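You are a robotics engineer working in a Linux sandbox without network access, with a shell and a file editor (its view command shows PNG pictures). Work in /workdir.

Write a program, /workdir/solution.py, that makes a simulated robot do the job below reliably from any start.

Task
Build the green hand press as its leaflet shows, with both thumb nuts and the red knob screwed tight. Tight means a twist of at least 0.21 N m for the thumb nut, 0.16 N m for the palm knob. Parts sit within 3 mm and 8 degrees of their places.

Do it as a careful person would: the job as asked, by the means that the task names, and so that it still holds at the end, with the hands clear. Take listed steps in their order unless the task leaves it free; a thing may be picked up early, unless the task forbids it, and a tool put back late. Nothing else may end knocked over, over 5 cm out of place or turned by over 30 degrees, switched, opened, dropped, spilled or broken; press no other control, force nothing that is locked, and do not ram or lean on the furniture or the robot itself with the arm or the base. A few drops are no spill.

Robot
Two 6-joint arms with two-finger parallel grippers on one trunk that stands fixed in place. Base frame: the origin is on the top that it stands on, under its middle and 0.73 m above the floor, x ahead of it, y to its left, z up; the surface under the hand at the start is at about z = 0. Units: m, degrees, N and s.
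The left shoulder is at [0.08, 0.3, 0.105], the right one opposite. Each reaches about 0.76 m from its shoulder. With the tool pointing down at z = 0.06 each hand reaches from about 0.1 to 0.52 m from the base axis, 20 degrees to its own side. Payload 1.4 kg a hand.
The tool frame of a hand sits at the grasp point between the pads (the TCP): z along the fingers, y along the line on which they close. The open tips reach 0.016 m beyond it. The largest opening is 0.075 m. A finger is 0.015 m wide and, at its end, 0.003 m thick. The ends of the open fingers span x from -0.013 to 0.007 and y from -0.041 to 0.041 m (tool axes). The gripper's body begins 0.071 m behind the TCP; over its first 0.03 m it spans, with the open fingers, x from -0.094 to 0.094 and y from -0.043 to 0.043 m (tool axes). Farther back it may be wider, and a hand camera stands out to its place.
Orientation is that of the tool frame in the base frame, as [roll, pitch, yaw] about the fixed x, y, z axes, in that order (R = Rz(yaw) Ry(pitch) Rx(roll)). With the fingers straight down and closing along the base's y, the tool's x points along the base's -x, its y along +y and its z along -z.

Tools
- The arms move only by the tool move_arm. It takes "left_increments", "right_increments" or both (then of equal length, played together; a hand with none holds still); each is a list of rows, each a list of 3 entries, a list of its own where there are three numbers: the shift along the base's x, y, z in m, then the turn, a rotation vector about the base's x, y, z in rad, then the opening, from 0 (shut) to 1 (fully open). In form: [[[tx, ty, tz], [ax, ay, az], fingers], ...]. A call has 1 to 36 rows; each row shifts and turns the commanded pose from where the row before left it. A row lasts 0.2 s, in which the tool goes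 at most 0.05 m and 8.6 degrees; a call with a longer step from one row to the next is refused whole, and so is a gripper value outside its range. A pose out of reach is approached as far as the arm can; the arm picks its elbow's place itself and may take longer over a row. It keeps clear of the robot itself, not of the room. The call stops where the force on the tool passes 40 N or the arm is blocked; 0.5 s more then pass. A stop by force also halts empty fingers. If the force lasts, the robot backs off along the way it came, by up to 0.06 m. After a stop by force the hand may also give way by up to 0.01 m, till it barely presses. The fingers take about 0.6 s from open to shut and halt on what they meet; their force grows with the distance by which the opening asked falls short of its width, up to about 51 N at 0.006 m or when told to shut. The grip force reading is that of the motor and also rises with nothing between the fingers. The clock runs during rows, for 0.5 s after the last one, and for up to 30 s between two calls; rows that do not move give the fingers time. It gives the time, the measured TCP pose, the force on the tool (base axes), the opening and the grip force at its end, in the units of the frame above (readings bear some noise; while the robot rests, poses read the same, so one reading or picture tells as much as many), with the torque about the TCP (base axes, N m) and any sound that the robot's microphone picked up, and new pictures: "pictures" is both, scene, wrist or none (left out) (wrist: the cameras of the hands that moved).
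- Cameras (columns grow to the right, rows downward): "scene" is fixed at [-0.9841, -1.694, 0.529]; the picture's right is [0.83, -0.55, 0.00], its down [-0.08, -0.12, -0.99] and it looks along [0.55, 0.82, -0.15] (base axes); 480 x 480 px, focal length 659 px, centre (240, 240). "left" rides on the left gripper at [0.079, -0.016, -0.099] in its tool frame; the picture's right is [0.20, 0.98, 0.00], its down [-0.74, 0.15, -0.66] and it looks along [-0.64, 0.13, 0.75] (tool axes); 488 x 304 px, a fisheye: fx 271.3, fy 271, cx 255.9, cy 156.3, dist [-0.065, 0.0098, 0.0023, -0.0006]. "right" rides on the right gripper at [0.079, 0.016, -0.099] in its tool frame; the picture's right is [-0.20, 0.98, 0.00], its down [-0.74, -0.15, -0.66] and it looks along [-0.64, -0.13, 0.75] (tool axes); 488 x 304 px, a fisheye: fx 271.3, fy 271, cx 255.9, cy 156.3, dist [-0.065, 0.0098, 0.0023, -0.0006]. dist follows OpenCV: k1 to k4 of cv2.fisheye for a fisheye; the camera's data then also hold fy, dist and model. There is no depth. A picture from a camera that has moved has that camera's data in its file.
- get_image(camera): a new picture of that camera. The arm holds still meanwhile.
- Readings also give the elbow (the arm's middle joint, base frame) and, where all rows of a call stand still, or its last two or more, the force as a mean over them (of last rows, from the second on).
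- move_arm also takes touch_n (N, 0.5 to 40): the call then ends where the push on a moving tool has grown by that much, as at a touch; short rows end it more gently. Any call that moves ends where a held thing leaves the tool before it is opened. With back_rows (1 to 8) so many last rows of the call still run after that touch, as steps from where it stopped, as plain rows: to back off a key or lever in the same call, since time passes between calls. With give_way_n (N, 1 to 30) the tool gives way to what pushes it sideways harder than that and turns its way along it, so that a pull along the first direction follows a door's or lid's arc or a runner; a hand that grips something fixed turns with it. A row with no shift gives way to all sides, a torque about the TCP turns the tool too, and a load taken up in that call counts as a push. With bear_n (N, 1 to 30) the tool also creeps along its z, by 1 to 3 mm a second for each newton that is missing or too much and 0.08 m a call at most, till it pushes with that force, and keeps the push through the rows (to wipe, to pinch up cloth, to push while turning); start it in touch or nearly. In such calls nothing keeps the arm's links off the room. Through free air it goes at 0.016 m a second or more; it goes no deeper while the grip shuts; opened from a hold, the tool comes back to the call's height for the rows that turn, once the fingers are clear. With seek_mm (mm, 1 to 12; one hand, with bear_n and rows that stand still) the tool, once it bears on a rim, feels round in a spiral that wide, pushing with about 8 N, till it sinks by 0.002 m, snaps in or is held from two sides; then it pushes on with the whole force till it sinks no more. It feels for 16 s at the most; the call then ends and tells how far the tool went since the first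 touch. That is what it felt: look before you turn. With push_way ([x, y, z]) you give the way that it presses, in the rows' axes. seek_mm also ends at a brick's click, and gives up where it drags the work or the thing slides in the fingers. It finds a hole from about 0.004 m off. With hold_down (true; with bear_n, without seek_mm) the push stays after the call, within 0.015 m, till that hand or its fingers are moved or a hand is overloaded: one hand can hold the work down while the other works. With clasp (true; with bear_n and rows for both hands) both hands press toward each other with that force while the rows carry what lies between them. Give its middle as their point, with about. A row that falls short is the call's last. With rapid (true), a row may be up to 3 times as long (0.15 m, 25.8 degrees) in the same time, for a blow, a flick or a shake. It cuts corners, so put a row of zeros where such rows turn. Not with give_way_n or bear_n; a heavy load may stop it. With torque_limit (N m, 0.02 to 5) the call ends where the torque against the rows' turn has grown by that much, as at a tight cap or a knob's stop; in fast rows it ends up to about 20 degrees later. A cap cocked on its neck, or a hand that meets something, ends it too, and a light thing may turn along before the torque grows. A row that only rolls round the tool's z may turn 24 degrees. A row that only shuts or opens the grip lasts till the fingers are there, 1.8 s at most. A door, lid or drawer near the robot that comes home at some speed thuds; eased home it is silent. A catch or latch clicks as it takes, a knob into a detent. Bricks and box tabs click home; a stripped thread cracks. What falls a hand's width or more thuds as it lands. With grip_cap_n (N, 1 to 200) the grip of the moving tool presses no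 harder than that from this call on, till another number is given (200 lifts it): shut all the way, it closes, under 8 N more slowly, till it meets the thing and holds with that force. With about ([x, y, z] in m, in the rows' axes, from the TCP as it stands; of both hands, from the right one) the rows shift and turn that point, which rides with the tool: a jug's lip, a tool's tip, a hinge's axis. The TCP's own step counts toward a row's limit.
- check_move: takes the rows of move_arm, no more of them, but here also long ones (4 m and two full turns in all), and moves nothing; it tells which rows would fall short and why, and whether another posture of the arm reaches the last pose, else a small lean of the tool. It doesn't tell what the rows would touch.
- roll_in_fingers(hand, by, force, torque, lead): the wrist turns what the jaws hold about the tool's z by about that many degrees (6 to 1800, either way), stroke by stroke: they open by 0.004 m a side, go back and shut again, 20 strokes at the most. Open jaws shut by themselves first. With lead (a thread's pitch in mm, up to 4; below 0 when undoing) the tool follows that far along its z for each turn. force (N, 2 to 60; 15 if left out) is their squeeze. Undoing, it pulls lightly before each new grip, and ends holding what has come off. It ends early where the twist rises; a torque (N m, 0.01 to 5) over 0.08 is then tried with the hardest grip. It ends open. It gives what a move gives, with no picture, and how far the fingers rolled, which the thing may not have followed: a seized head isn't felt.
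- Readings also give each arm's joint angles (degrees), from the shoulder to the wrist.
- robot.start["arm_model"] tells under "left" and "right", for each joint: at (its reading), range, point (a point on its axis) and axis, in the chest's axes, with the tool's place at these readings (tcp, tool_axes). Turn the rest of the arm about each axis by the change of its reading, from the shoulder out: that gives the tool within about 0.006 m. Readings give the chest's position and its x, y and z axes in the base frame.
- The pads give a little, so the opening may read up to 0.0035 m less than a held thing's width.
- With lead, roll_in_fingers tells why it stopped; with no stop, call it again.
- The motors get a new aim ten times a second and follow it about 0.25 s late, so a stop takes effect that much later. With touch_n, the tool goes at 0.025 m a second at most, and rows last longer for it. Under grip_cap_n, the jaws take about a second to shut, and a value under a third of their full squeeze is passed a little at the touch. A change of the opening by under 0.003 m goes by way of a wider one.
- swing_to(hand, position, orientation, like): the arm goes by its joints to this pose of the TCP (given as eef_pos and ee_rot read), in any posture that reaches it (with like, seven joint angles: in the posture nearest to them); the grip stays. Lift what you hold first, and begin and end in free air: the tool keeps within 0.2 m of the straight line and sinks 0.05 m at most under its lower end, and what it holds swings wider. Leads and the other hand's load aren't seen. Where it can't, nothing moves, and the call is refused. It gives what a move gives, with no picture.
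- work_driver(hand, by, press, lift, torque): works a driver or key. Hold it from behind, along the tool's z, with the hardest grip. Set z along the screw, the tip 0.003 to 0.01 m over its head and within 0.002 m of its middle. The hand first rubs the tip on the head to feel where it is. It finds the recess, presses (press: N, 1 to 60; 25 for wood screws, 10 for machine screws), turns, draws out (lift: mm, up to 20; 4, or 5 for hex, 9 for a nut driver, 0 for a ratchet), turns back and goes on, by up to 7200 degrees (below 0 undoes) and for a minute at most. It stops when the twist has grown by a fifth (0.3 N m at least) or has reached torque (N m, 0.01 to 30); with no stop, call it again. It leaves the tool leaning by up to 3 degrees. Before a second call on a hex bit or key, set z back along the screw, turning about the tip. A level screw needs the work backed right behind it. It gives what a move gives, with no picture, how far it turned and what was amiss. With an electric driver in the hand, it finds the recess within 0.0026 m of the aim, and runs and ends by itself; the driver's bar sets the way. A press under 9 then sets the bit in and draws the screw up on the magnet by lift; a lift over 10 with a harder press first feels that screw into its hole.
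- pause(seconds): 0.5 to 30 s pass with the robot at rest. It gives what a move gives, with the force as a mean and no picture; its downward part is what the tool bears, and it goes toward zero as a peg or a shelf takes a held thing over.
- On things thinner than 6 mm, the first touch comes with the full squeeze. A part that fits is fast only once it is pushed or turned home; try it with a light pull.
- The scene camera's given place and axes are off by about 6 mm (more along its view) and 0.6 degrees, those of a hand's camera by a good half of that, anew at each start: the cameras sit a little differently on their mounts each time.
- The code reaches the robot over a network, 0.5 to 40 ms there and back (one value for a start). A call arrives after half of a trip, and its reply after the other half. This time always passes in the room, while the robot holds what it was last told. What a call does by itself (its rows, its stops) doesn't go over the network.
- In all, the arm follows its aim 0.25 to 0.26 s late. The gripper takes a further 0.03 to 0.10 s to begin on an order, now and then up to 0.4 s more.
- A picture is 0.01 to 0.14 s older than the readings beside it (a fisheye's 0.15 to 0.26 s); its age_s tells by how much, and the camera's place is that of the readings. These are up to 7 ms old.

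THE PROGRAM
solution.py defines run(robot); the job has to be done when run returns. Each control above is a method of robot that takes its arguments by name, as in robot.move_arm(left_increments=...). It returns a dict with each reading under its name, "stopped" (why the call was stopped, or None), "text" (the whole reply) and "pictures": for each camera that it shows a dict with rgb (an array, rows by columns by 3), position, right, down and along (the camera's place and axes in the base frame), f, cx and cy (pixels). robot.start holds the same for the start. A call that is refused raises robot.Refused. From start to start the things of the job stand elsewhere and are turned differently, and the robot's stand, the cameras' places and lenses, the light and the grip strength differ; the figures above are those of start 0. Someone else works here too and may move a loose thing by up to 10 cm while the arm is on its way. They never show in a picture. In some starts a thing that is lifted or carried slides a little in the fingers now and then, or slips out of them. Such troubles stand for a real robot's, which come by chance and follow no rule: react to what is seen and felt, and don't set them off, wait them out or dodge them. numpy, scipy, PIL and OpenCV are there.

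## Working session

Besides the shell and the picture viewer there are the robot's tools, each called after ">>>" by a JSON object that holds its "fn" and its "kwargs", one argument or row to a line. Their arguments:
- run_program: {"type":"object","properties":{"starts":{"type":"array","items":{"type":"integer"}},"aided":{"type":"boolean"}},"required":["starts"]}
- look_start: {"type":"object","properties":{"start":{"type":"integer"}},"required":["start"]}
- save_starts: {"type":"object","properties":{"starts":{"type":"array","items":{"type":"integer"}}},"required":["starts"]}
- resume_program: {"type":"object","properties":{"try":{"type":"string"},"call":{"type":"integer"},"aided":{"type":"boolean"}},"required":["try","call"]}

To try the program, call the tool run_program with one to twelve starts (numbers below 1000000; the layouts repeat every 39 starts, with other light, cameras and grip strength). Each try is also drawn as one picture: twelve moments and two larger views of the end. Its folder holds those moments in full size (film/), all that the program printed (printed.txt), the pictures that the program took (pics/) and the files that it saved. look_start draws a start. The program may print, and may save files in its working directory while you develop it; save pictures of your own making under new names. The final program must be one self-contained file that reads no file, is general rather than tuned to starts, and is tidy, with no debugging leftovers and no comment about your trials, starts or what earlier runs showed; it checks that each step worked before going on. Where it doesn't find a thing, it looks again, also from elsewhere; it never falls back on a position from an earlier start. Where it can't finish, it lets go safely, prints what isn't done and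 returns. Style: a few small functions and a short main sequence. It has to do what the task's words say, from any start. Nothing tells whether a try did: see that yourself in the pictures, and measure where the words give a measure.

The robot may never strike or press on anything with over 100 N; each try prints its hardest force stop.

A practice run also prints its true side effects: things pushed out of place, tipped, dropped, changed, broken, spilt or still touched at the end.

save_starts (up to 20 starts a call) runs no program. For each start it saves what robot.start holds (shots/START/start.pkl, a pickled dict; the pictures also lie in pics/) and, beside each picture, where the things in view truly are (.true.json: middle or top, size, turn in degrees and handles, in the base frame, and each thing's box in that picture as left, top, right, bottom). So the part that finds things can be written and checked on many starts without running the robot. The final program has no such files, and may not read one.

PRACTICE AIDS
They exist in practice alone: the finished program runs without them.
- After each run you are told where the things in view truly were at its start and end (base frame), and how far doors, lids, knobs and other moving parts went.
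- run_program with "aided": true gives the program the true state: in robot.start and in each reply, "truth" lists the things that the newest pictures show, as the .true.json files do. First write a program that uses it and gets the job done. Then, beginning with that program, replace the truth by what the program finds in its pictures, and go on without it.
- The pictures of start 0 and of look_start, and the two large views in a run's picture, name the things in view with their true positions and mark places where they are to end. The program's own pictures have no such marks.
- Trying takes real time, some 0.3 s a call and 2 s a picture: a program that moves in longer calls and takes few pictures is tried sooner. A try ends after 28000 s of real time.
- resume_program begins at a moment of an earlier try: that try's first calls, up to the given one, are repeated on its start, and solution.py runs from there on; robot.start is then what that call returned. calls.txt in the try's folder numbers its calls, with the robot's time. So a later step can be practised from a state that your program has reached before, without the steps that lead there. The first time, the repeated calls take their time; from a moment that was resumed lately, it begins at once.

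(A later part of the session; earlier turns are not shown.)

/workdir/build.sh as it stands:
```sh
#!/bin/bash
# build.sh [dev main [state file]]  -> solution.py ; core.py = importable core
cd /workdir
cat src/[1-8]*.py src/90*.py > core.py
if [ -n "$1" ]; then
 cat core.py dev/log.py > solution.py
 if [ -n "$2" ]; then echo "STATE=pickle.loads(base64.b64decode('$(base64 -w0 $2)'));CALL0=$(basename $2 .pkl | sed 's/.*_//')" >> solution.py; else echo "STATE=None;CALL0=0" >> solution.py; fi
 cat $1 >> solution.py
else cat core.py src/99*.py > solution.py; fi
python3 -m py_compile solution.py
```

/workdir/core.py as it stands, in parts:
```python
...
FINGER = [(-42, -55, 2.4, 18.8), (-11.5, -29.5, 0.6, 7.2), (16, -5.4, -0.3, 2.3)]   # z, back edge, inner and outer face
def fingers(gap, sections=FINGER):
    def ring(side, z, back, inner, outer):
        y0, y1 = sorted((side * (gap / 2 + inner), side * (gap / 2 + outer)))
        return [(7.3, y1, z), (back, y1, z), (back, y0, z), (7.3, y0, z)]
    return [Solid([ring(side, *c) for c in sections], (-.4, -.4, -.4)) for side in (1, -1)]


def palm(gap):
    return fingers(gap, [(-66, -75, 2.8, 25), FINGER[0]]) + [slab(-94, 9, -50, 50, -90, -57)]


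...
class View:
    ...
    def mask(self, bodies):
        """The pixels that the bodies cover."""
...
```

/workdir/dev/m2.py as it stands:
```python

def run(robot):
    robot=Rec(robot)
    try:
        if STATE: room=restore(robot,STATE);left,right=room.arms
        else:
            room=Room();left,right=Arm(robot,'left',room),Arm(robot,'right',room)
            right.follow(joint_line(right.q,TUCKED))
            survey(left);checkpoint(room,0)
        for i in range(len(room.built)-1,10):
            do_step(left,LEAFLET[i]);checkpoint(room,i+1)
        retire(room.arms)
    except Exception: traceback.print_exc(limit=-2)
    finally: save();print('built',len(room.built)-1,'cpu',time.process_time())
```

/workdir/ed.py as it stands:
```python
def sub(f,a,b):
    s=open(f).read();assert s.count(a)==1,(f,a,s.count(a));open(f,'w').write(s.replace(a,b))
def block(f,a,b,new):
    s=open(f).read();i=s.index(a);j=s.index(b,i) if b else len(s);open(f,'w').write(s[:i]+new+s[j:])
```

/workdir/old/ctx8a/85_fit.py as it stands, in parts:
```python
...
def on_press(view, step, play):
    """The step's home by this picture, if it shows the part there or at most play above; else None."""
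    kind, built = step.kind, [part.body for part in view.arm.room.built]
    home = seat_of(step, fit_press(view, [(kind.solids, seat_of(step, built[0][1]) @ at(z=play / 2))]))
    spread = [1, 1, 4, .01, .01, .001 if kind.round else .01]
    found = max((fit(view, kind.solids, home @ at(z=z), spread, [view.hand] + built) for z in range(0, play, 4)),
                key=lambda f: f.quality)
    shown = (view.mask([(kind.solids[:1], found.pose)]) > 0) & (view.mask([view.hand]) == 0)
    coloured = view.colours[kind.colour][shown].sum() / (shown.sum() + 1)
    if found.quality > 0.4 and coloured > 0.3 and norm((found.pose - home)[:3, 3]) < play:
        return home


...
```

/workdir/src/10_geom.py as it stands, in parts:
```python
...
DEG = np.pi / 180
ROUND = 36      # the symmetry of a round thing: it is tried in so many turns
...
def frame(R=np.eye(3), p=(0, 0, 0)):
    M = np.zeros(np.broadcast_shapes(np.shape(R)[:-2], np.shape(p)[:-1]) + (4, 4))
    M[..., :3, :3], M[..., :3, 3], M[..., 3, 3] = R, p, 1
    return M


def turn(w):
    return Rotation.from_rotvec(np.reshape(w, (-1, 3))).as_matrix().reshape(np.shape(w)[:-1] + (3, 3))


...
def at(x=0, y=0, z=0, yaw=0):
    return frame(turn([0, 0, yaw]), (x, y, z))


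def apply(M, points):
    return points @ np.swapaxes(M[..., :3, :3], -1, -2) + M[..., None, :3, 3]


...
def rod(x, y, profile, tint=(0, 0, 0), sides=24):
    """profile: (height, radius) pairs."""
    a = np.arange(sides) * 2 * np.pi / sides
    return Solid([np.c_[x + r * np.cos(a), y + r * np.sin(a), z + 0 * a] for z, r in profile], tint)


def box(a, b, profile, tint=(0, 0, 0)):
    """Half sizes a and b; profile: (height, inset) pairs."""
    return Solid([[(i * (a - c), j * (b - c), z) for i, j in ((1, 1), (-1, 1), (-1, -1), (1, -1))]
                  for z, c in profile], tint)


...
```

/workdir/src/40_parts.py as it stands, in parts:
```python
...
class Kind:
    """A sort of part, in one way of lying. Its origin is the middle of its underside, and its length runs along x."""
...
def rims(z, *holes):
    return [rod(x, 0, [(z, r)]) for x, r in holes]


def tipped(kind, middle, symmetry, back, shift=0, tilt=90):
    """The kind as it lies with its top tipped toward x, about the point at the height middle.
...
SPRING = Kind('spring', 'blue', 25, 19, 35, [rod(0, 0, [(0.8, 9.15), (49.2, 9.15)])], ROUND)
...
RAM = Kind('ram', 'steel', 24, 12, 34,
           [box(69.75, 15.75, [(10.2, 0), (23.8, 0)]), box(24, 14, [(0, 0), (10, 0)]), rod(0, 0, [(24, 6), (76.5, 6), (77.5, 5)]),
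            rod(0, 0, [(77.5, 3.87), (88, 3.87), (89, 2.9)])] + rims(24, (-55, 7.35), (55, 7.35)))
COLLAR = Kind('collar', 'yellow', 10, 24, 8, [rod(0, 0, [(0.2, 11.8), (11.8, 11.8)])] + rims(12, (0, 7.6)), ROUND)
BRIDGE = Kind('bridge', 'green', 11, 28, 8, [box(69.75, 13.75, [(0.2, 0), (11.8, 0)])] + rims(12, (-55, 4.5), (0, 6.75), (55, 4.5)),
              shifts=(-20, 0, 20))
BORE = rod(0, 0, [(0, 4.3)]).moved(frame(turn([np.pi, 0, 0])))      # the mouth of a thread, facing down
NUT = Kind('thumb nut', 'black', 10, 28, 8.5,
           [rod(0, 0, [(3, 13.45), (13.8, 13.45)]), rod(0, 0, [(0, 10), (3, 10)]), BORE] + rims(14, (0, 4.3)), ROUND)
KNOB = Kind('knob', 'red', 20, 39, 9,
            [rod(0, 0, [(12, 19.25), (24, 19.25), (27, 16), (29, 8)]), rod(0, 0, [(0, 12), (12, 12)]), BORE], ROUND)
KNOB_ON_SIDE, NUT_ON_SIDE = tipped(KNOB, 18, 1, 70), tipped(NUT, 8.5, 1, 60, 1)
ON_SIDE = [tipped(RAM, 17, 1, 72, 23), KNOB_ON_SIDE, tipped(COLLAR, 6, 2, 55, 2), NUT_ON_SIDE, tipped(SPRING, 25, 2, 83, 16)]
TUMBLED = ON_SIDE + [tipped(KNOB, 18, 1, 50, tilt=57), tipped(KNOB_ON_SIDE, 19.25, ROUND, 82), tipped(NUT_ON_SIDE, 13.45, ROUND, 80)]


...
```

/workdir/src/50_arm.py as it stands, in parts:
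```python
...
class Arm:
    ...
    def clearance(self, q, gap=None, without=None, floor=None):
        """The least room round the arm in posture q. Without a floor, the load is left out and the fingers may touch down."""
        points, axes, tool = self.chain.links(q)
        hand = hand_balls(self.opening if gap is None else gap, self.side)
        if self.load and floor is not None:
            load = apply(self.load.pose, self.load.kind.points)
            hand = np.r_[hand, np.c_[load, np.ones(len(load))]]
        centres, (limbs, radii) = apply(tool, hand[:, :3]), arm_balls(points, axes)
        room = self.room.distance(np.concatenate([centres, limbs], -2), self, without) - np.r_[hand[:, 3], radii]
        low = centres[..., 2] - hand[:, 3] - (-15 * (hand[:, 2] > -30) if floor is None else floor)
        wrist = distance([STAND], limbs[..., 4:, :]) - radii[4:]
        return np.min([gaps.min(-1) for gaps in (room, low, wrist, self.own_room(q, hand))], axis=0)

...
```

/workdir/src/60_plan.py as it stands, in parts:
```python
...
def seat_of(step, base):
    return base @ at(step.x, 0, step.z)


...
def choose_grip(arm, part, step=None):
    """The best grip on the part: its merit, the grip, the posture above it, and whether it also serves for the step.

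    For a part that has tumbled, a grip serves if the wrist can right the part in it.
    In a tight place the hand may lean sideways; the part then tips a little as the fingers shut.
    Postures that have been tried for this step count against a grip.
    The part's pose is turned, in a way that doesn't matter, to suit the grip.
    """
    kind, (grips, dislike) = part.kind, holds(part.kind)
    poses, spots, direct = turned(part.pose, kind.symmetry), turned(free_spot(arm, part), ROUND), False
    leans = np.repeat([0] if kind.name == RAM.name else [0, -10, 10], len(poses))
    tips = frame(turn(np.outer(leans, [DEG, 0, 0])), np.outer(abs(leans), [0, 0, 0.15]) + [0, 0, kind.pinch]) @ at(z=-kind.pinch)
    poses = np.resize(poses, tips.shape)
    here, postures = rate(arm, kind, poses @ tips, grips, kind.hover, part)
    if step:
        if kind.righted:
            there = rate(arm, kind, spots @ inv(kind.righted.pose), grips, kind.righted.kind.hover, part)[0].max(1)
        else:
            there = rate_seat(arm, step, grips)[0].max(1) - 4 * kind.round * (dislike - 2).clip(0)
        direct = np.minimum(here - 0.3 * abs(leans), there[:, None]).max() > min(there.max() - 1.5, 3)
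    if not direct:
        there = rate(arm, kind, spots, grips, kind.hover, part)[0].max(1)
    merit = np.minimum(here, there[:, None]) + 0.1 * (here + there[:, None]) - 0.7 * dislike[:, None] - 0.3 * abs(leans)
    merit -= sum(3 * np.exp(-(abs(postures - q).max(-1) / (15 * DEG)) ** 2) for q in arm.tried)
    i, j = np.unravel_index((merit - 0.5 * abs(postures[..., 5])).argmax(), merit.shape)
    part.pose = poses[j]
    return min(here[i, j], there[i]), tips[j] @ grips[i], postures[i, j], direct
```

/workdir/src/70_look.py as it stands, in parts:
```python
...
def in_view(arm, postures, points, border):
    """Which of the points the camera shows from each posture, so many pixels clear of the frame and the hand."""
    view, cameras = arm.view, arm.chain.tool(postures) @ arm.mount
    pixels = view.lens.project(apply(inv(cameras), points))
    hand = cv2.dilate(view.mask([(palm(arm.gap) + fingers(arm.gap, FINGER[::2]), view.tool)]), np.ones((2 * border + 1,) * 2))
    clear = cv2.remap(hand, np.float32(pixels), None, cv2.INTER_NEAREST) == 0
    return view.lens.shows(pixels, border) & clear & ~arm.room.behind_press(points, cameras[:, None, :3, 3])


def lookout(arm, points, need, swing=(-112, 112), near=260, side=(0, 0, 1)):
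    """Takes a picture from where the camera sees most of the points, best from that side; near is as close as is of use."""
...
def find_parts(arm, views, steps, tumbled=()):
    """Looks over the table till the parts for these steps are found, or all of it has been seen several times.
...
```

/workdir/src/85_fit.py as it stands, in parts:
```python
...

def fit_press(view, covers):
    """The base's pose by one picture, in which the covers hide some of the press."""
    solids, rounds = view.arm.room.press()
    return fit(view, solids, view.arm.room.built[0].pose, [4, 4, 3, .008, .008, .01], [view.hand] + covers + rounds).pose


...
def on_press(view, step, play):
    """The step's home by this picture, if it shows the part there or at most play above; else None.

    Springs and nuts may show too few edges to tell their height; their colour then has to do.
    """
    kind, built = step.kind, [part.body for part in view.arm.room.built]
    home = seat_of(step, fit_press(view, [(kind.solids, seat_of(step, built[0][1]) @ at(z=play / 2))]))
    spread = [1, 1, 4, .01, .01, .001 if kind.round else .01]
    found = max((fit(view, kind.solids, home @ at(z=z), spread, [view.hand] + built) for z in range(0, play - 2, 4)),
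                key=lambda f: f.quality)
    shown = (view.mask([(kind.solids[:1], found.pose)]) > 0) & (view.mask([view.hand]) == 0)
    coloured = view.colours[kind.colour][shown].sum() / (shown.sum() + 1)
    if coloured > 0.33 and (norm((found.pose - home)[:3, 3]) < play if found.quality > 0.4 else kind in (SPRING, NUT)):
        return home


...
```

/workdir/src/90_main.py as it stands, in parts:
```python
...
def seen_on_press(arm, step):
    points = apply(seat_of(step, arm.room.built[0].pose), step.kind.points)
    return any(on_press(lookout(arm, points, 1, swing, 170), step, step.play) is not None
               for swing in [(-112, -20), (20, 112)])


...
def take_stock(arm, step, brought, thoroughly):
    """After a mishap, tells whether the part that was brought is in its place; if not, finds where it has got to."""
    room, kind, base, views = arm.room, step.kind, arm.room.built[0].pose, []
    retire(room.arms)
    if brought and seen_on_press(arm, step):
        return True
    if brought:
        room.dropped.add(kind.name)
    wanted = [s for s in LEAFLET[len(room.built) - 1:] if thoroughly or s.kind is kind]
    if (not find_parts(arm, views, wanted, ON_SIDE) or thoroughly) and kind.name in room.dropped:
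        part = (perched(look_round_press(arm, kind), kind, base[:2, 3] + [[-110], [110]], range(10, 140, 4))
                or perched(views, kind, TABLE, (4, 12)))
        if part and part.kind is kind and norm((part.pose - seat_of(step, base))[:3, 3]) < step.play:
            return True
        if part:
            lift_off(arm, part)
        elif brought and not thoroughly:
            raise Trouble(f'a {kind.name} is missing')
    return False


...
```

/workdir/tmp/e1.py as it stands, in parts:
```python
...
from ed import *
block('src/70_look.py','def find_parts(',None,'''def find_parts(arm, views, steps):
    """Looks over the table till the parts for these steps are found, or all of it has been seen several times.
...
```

```bash
cd /workdir; cat >> tmp/e1.py <<'EOF'
sub('src/90_main.py','''    points = apply(seat_of(step, arm.room.built[0].pose), step.kind.points)
    return any(on_press(lookout(arm, points, 1, swing, 170), step, step.play) is not None
               for swing in [(-112, -20), (20, 112)])
''','''    """Whether the step's part is seen in its place from both sides; for one that shows poorly, from either side."""
    points, enough = apply(seat_of(step, arm.room.built[0].pose), step.kind.points), any if step.kind in FAINT else all
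    return enough(on_press(lookout(arm, points, 1, swing, 170), step, step.play) is not None
                  for swing in [(-112, -20), (20, 112)])
''')
sub('src/90_main.py','''    if brought:
        room.dropped''','''    if brought or thoroughly:
        room.dropped''')
sub('src/90_main.py','find_parts(arm, views, wanted, ON_SIDE)','find_parts(arm, views, wanted)')
sub('src/85_fit.py','''    """The step's home by this picture, if it shows the part there or at most play above; else None.

    Springs and nuts may show too few edges to tell their height; their colour then has to do.
    """
''','''    """The step's home by this picture, if it shows the part there or at most play above; else None."""
''')
sub('src/85_fit.py','else kind in (SPRING, NUT)','else kind in FAINT')
sub('src/85_fit.py','''def fit_press(view''','''FAINT = SPRING, NUT     # these may show too few edges to tell their height; their colour then has to do


def fit_press(view''')
# long lines
sub('src/40_parts.py','''           [box(69.75, 15.75, [(10.2, 0), (23.8, 0)]), box(24, 14, [(0, 0), (10, 0)]), rod(0, 0, [(24, 6), (76.5, 6), (77.5, 5)]),
            rod(0, 0, [(77.5, 3.87), (88, 3.87), (89, 2.9)])] + rims(24, (-55, 7.35), (55, 7.35)))''','''           [box(69.75, 15.75, [(10.2, 0), (23.8, 0)]), box(24, 14, [(0, 0), (10, 0)]),
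            rod(0, 0, [(24, 6), (76.5, 6), (77.5, 5)]), rod(0, 0, [(77.5, 3.87), (88, 3.87), (89, 2.9)])]
           + rims(24, (-55, 7.35), (55, 7.35)))''')
sub('src/40_parts.py','''BRIDGE = Kind('bridge', 'green', 11, 28, 8, [box(69.75, 13.75, [(0.2, 0), (11.8, 0)])] + rims(12, (-55, 4.5), (0, 6.75), (55, 4.5)),
              shifts=(-20, 0, 20))''','''BRIDGE = Kind('bridge', 'green', 11, 28, 8,
              [box(69.75, 13.75, [(0.2, 0), (11.8, 0)])] + rims(12, (-55, 4.5), (0, 6.75), (55, 4.5)), shifts=(-20, 0, 20))''')
sub('src/40_parts.py','''TUMBLED = ON_SIDE + [tipped(KNOB, 18, 1, 50, tilt=57), tipped(KNOB_ON_SIDE, 19.25, ROUND, 82), tipped(NUT_ON_SIDE, 13.45, ROUND, 80)]''','''TUMBLED = ON_SIDE + [tipped(KNOB, 18, 1, 50, tilt=57), tipped(KNOB_ON_SIDE, 19.25, ROUND, 82),
                     tipped(NUT_ON_SIDE, 13.45, ROUND, 80)]''')
sub('src/50_arm.py','''        """The least room round the arm in posture q. Without a floor, the load is left out and the fingers may touch down."""''','''        """The least room round the arm in posture q. With no floor, the load is left out and the fingers may go low."""''')
sub('src/60_plan.py','''    tips = frame(turn(np.outer(leans, [DEG, 0, 0])), np.outer(abs(leans), [0, 0, 0.15]) + [0, 0, kind.pinch]) @ at(z=-kind.pinch)''','''    tips = at(z=kind.pinch) @ frame(turn(np.outer(leans, [DEG, 0, 0])), np.outer(abs(leans), [0, 0, 0.15])) @ at(z=-kind.pinch)''')
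sub('src/70_look.py','''    hand = cv2.dilate(view.mask([(palm(arm.gap) + fingers(arm.gap, FINGER[::2]), view.tool)]), np.ones((2 * border + 1,) * 2))
    clear = cv2.remap(hand, np.float32(pixels), None, cv2.INTER_NEAREST) == 0''','''    hand = view.mask([(palm(arm.gap) + fingers(arm.gap, FINGER[::2]), view.tool)])
    clear = cv2.remap(cv2.dilate(hand, np.ones((2 * border + 1,) * 2)), np.float32(pixels), None, cv2.INTER_NEAREST) == 0''')
EOF
python3 tmp/e1.py && ./build.sh dev/m2.py && awk 'length>125{print FILENAME":"FNR": "length}' src/*; cat src/10_geom.py src/20_kin.py; tail -c 300 src/70_look.py; sed -n 80,200p dev/log.py
```

```text
src/60_plan.py:68: 127
"""Builds the hand press with the left hand, guided by its camera.

Lengths are in mm and angles in rad; poses are 4 x 4 matrices.
"""
from contextlib import suppress
from copy import copy
from dataclasses import dataclass
from functools import cached_property
from itertools import product

import cv2
import numpy as np
from numpy.linalg import inv, norm
from scipy.ndimage import distance_transform_edt, map_coordinates
from scipy.optimize import least_squares
from scipy.spatial.transform import Rotation

DEG = np.pi / 180
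ROUND = 36      # the symmetry of a round thing: it is tried in so many turns
DICE = np.random.default_rng(0)


class Trouble(Exception):
    """A step did not work."""


# ---------------------------------------------------------------- poses and solids

def frame(R=np.eye(3), p=(0, 0, 0)):
    M = np.zeros(np.broadcast_shapes(np.shape(R)[:-2], np.shape(p)[:-1]) + (4, 4))
    M[..., :3, :3], M[..., :3, 3], M[..., 3, 3] = R, p, 1
    return M


def turn(w):
    return Rotation.from_rotvec(np.reshape(w, (-1, 3))).as_matrix().reshape(np.shape(w)[:-1] + (3, 3))


def turn_of(M):
    return Rotation.from_matrix(M[..., :3, :3].reshape(-1, 3, 3)).as_rotvec().reshape(M.shape[:-2] + (3,))


def twist(x):
    return frame(turn(x[..., 3:]), x[..., :3])


def untwist(M):
    return np.concatenate([M[..., :3, 3], turn_of(M)], -1)


def at(x=0, y=0, z=0, yaw=0):
    return frame(turn([0, 0, yaw]), (x, y, z))


def apply(M, points):
    return points @ np.swapaxes(M[..., :3, :3], -1, -2) + M[..., None, :3, 3]


def unit(v):
    return v / (norm(v, axis=-1, keepdims=True) + 1e-12)


def nearest_turn(pose, like, symmetry):
    """The pose, turned about its upright axis in a way that doesn't matter, as near as can be to another."""
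    x, y, _ = pose[:3, :3].T @ like[:3, 0]
    yaw, step = np.arctan2(y, x), 2 * np.pi / symmetry
    return pose @ at(yaw=yaw if symmetry == ROUND else step * round(yaw / step))


def pointing(yaw, pitch=0, roll=0):
    """Tool axes: fingers down, camera looking along yaw, tips swung that way by pitch."""
    return Rotation.from_euler('ZYX', [yaw, -pitch, roll]).as_matrix() @ np.diag([-1., 1, -1])


class Solid:
    """A convex body lofted through rings of corners, lowest first; one ring alone is a rim."""

    def __init__(self, rings, tint=(0, 0, 0)):
        V = np.array(rings, float)
        W = np.roll(V, -1, 1)
        up = np.broadcast_to([0, 0, 1.], V[:1].shape)
        side = unit(np.cross(W[1:] - V[:-1], V[1:] - W[:-1]))
        faces = np.concatenate([-up if len(V) > 1 else up, side, up])

        def join(*arrays):
            return np.concatenate([a.reshape(-1, 3) for a in arrays])
        self.tint, self.rim, self.corners = tint, len(V) == 1, join(V)
        self.starts, self.ends = join(V, V[:-1]), join(W, V[1:])
        self.beside = join(faces[:-1], np.roll(side, 1, 1)), join(faces[1:], side)
        self.sharp = ((self.beside[0] * self.beside[1]).sum(1) < 0.6) | self.rim
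        self.normals = join(side, -up[:, 0], up[:, 0])
        self.offsets = (self.normals * join(V[:-1], V[0, 0], V[-1, 0])).sum(1)

    def moved(self, M):
        other, R = copy(self), M[:3, :3]
        other.corners, other.starts, other.ends = (apply(M, p) for p in (self.corners, self.starts, self.ends))
        other.normals, *other.beside = (n @ R.T for n in (self.normals, *self.beside))
        other.offsets = self.offsets + other.normals @ M[:3, 3]
        return other

    def hides(self, points, eye, margin):
        if self.rim:
            return np.zeros(len(points), bool)
        f = points @ self.normals.T - self.offsets - margin
        g = eye @ self.normals.T - self.offsets - margin
        with np.errstate(all='ignore'):
            t = f / (f - g)
        enters = np.where(f > 0, np.where(g > 0, 2, t), 0).max(-1)
        leaves = np.where((g > 0) & (f <= 0), t, 1).min(-1)
        return enters < leaves


def rod(x, y, profile, tint=(0, 0, 0), sides=24):
    """profile: (height, radius) pairs."""
    a = np.arange(sides) * 2 * np.pi / sides
    return Solid([np.c_[x + r * np.cos(a), y + r * np.sin(a), z + 0 * a] for z, r in profile], tint)


def box(a, b, profile, tint=(0, 0, 0)):
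    """Half sizes a and b; profile: (height, inset) pairs."""
    return Solid([[(i * (a - c), j * (b - c), z) for i, j in ((1, 1), (-1, 1), (-1, -1), (1, -1))]
                  for z, c in profile], tint)


def slab(x0, x1, y0, y1, z0, z1):
    return Solid([[(x1, y1, z), (x0, y1, z), (x0, y0, z), (x1, y0, z)] for z in (z0, z1)])


def distance(bodies, points, far=120):
    """How far each point is from the nearest of the (solids, pose) bodies, up to far."""
    flat = points.reshape(-1, 3)
    nearest = np.full(len(flat), float(far))
    for solids, pose in bodies:
        corners = apply(pose, np.concatenate([s.corners for s in solids]))
        near = ((flat > corners.min(0) - far) & (flat < corners.max(0) + far)).all(1)
        local = apply(inv(pose), flat[near])
        for s in solids:
            if not s.rim and near.any():
                nearest[near] = np.minimum(nearest[near], (s.normals @ local.T - s.offsets[:, None]).max(0))
    return nearest.reshape(points.shape[:-1])


# ---------------------------------------------------------------- the arm's geometry

GIVE = np.array([0, 1, 0.5, 1.9, 4.2, 0]) * DEG / 300   # how far each joint sags, for each mm of the hand's lever
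PRELOAD = np.array([0, 1.5, 0.2, 0, 0, 0]) * DEG        # the share of that which the readings allow for
HAND_MIDDLE = np.array([[-35, 0, -120]])
STAND = ([rod(12, 0, [(0, 44), (75, 44)], sides=12),         # the robot's pole and the feet of its arms
          rod(0, 0, [(0, 40), (700, 40)], sides=12).moved(frame(turn([0, -0.3, 0]), (19, 0, 0)))]
         + [slab(24, 95, y - 124, y + 124, 0, 63) for y in (-300, 300)]), np.eye(4)


class Chain:
    """Kinematics of one arm; joint angles may come in batches."""

    def __init__(self, start, side):
        model = start['arm_model'][side]
        live = [i for i, axis in enumerate(model['axis']) if any(axis)]
        chest = frame(np.transpose(start['chest axes']), np.multiply(start['chest position'], 1000))
        self.points = apply(chest, np.array(model['point'])[live] * 1000)
        axes = unit(np.array(model['axis'])[live])
        sense = np.sign(axes.sum(1))                    # the two arms count some joints in opposite ways
        self.axes = axes * sense[:, None] @ chest[:3, :3].T
        self.live, self.scale, self.give = live, sense * DEG, 0
        self.home = self.posture(model['at'])
        self.low, self.high = np.sort([self.posture(ends) for ends in np.transpose(model['range'])], axis=0)
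        self.home_tool = chest @ frame(np.transpose(model['tool_axes']), np.multiply(model['tcp'], 1000))

    def posture(self, degrees):
        return (np.array(degrees)[self.live] - [0, 0, 0, 0, 90, 0]) * self.scale

    def corrected(self, offsets, shift):
        """The chain of an arm whose joints are off by offsets, and whose tool at home is off by shift."""
        true = copy(self)
        true.home, true.give = self.home + PRELOAD - offsets, GIVE
        shift = shift + (self.home_tool - true.tool(self.home))[:3, 3]
        true.points, true.home_tool = self.points + shift, at(*shift) @ self.home_tool
        return true

    def links(self, q):
        """Joint points, joint axes and the tool's pose."""
        M, points, axes = np.eye(4), [], []
        for k, (p, a) in enumerate(zip(self.points, self.axes)):
            R = turn(a * (q[..., k, None] - self.home[k]))
            M = M @ frame(R, p - R @ p)
            points.append(M[..., :3, :3] @ p + M[..., :3, 3])
            axes.append(M[..., :3, :3] @ a)
        points, axes, tool = np.stack(points, -2), np.stack(axes, -2), M @ self.home_tool
        sag = axes * (self.give * np.cross(apply(tool, HAND_MIDDLE) - points, axes)[..., 2])[..., None]
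        drop = np.cross(sag, tool[..., None, :3, 3] - points).sum(-2)
        return points, axes, frame(turn(sag.sum(-2)) @ tool[..., :3, :3], tool[..., :3, 3] + drop)

    def tool(self, q):
        return self.links(q)[2]

    def guess(self, goal):
        """A posture from which solve converges."""
        x, y = np.moveaxis(goal[..., :2, 3] - self.points[0, :2], -1, 0)
        q = np.broadcast_to(self.home, x.shape + (6,)).copy()
        q[..., 0] = np.arctan2(y, x)
        heading = np.arctan2(-goal[..., 0, 1], goal[..., 1, 1])
        q[..., 5] = (heading - q[..., 0] + np.pi) % (2 * np.pi) - np.pi
        return q

    def solve(self, goal, q, low, high, tip=np.zeros(3)):
        """Joint angles for a tool pose, and the angle and length by which they miss it.

        At a joint's limit the tool leans, and the tip (in tool axes) keeps its place.
        """
        for _ in range(12):
            q = np.clip(q, low, high)
            points, axes, tool = self.links(q)
            here = tool[..., :3, :3] @ tip + tool[..., :3, 3]
            miss = np.concatenate([goal[..., :3, :3] @ tip + goal[..., :3, 3] - here,
                                   20 * turn_of(goal @ inv(tool))], -1)
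            J = np.concatenate([np.cross(axes, here[..., None, :] - points), 20 * axes], -1)
            step = np.linalg.solve(J @ np.swapaxes(J, -1, -2) + 0.1 * np.eye(6), J @ miss[..., None])[..., 0]
            J = J * ~(((q >= high) & (step > 0)) | ((q <= low) & (step < 0)))[..., None]
            step = np.linalg.solve(J @ np.swapaxes(J, -1, -2) + 0.1 * np.eye(6), J @ miss[..., None])[..., 0]
            q = q + step / np.maximum(1, abs(step).max(-1, keepdims=True) / 0.4)
        return np.clip(q, low, high), norm(miss[..., 3:], axis=-1) / 20, norm(miss[..., :3], axis=-1)


def hand_balls(gap, side):
    """Balls (x, y, z, radius) that cover the hand, in tool axes."""
    finger = [(14.3, 1.7, (5.5, 0.5, -5)), (5, 3, (4, -4, -12)), (-6, 4, (3, -5, -13, -21)), (-18, 5.5, (2, -9, -20, -31)),
              (-32, 8.5, (-1, -14, -27, -40)), (-53, 12, (-4, -24, -44, -64, -80))]
    balls = [(x, s * (gap / 2 + r), z, r) for z, r, xs in finger for x in xs for s in (1, -1)]
    balls += [(x, y, -76, 16) for x in (-6, -30, -54, -78) for y in (-30, -10, 10, 30)]
    balls += [(-44, 0, z, 31) for z in (-110, -145, -180)]
    y = -16 if side == 'left' else 16
    balls += [(-15 + 100 * t, y * t, -115 + 10 * t, 8) for t in (.15, .3, .45, .6, .75)] + [(85, y, -105, 18)]
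    return np.array(balls, float)


def arm_balls(points, axes):
    """Centres and radii of balls that cover the upper arm, the forearm and the wrist."""
    t = np.linspace(0, 1, 6)[:, None]
    shoulder, elbow, wrist, cross = (points[..., k, None, :] for k in (1, 2, 3, 4))
    along = unit(wrist - elbow)
    corner = elbow + 14 * along + 58 * np.cross(along, axes[..., 2, None, :])
    centres = [shoulder + t[2:] * (elbow - shoulder), corner + t * (wrist - corner), cross + 20 * axes[..., 4, None, :]]
    return np.concatenate(centres, -2), np.array([38, 38, 48, 77, 54, 44, 36, 36, 36, 44, 50.])

ind, views, TABLE, least, room.bodies())]
                score, part = max(found, key=lambda f: f[0], default=(0, None))
                room.loose += [part] * bool(score > least)
        room.chart(views)
        if len(room.loose) == len(others + steps):
            return True
    return False

        r=g(s,*a,**k);t=show(r,s,*a)
        if t: say(' ->',name,t)
        return r
    setattr(c,name,f)
def where(s):
    p=inv(s.axis)@s.arm.tool@inv(s.grip);return np.r_[p[:3,3],(70-np.arctan2(p[1,0],p[0,0])/DEG)%360-70]
mtraced(Screwing,'swivel',lambda r,s,d:d and f"to {d}: {where(s)} F {s.arm.force} T {s.arm.torque} g {s.arm.gap:.1f}/{last('left_finger_force')} t{last('clock')}")
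mtraced(Screwing,'take_hold',lambda r,s,d:f"{d}: {where(s)} F {s.arm.force} T {s.arm.torque} g {s.arm.gap:.1f}/{last('left_finger_force')}")
mtraced(Arm,'allows',lambda r,s,p:not r and f'NO {LOG[-1]["o"]["text"][:120]}')
_note=Arm.note
def note(s,o): s.force=np.array(o[s.side+'_force']);return _note(s,o)
Arm.note=note
traced('on_press',lambda r,view,step,play:f"{step.kind.name} {r is not None and r[:3,3]} true {true_near(step.kind,seat_of(step,view.arm.room.built[0].pose))} t{last('clock')}")
traced('perched',lambda r,views,up,*a:f'{up.name} {r and (kn(r.kind),sh(r.pose),true_near(up,r.pose))}')
traced('longest_stroke',lambda r,*a:f'pitch {pitch_of(r[0])} {r[1]/DEG} {r[2]}')
for n in('lift_off','pick','put_down','let_go','lookout','take_stock','pass_over','retire','inspect'): traced(n)
_settle=Arm.settle
def settle(s,goal,tip=PINCH,*a,**k):
    n=len(LOG);r=_settle(s,goal,tip,*a,**k);say('    settle',len(LOG)-n,'left',(apply(s.tool,tip[None])-apply(goal,tip[None]))[0],turn_of(s.tool@inv(goal))/DEG,'F',s.force)
    return r
Arm.settle=settle
```

```bash
cd /workdir; cat > tmp/e2.py <<'EOF'
import sys; sys.path.insert(0,'.')
from ed import *
sub('src/60_plan.py','''    tips = at(z=kind.pinch) @ frame(turn(np.outer(leans, [DEG, 0, 0])), np.outer(abs(leans), [0, 0, 0.15])) @ at(z=-kind.pinch)''','''    tips = frame(turn(np.outer(leans, [DEG, 0, 0])), np.outer(abs(leans), [0, 0, 0.15]))
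    tips = at(z=kind.pinch) @ tips @ at(z=-kind.pinch)''')
EOF
python3 tmp/e2.py && ./build.sh dev/m2.py
```

```text
(no output)
```

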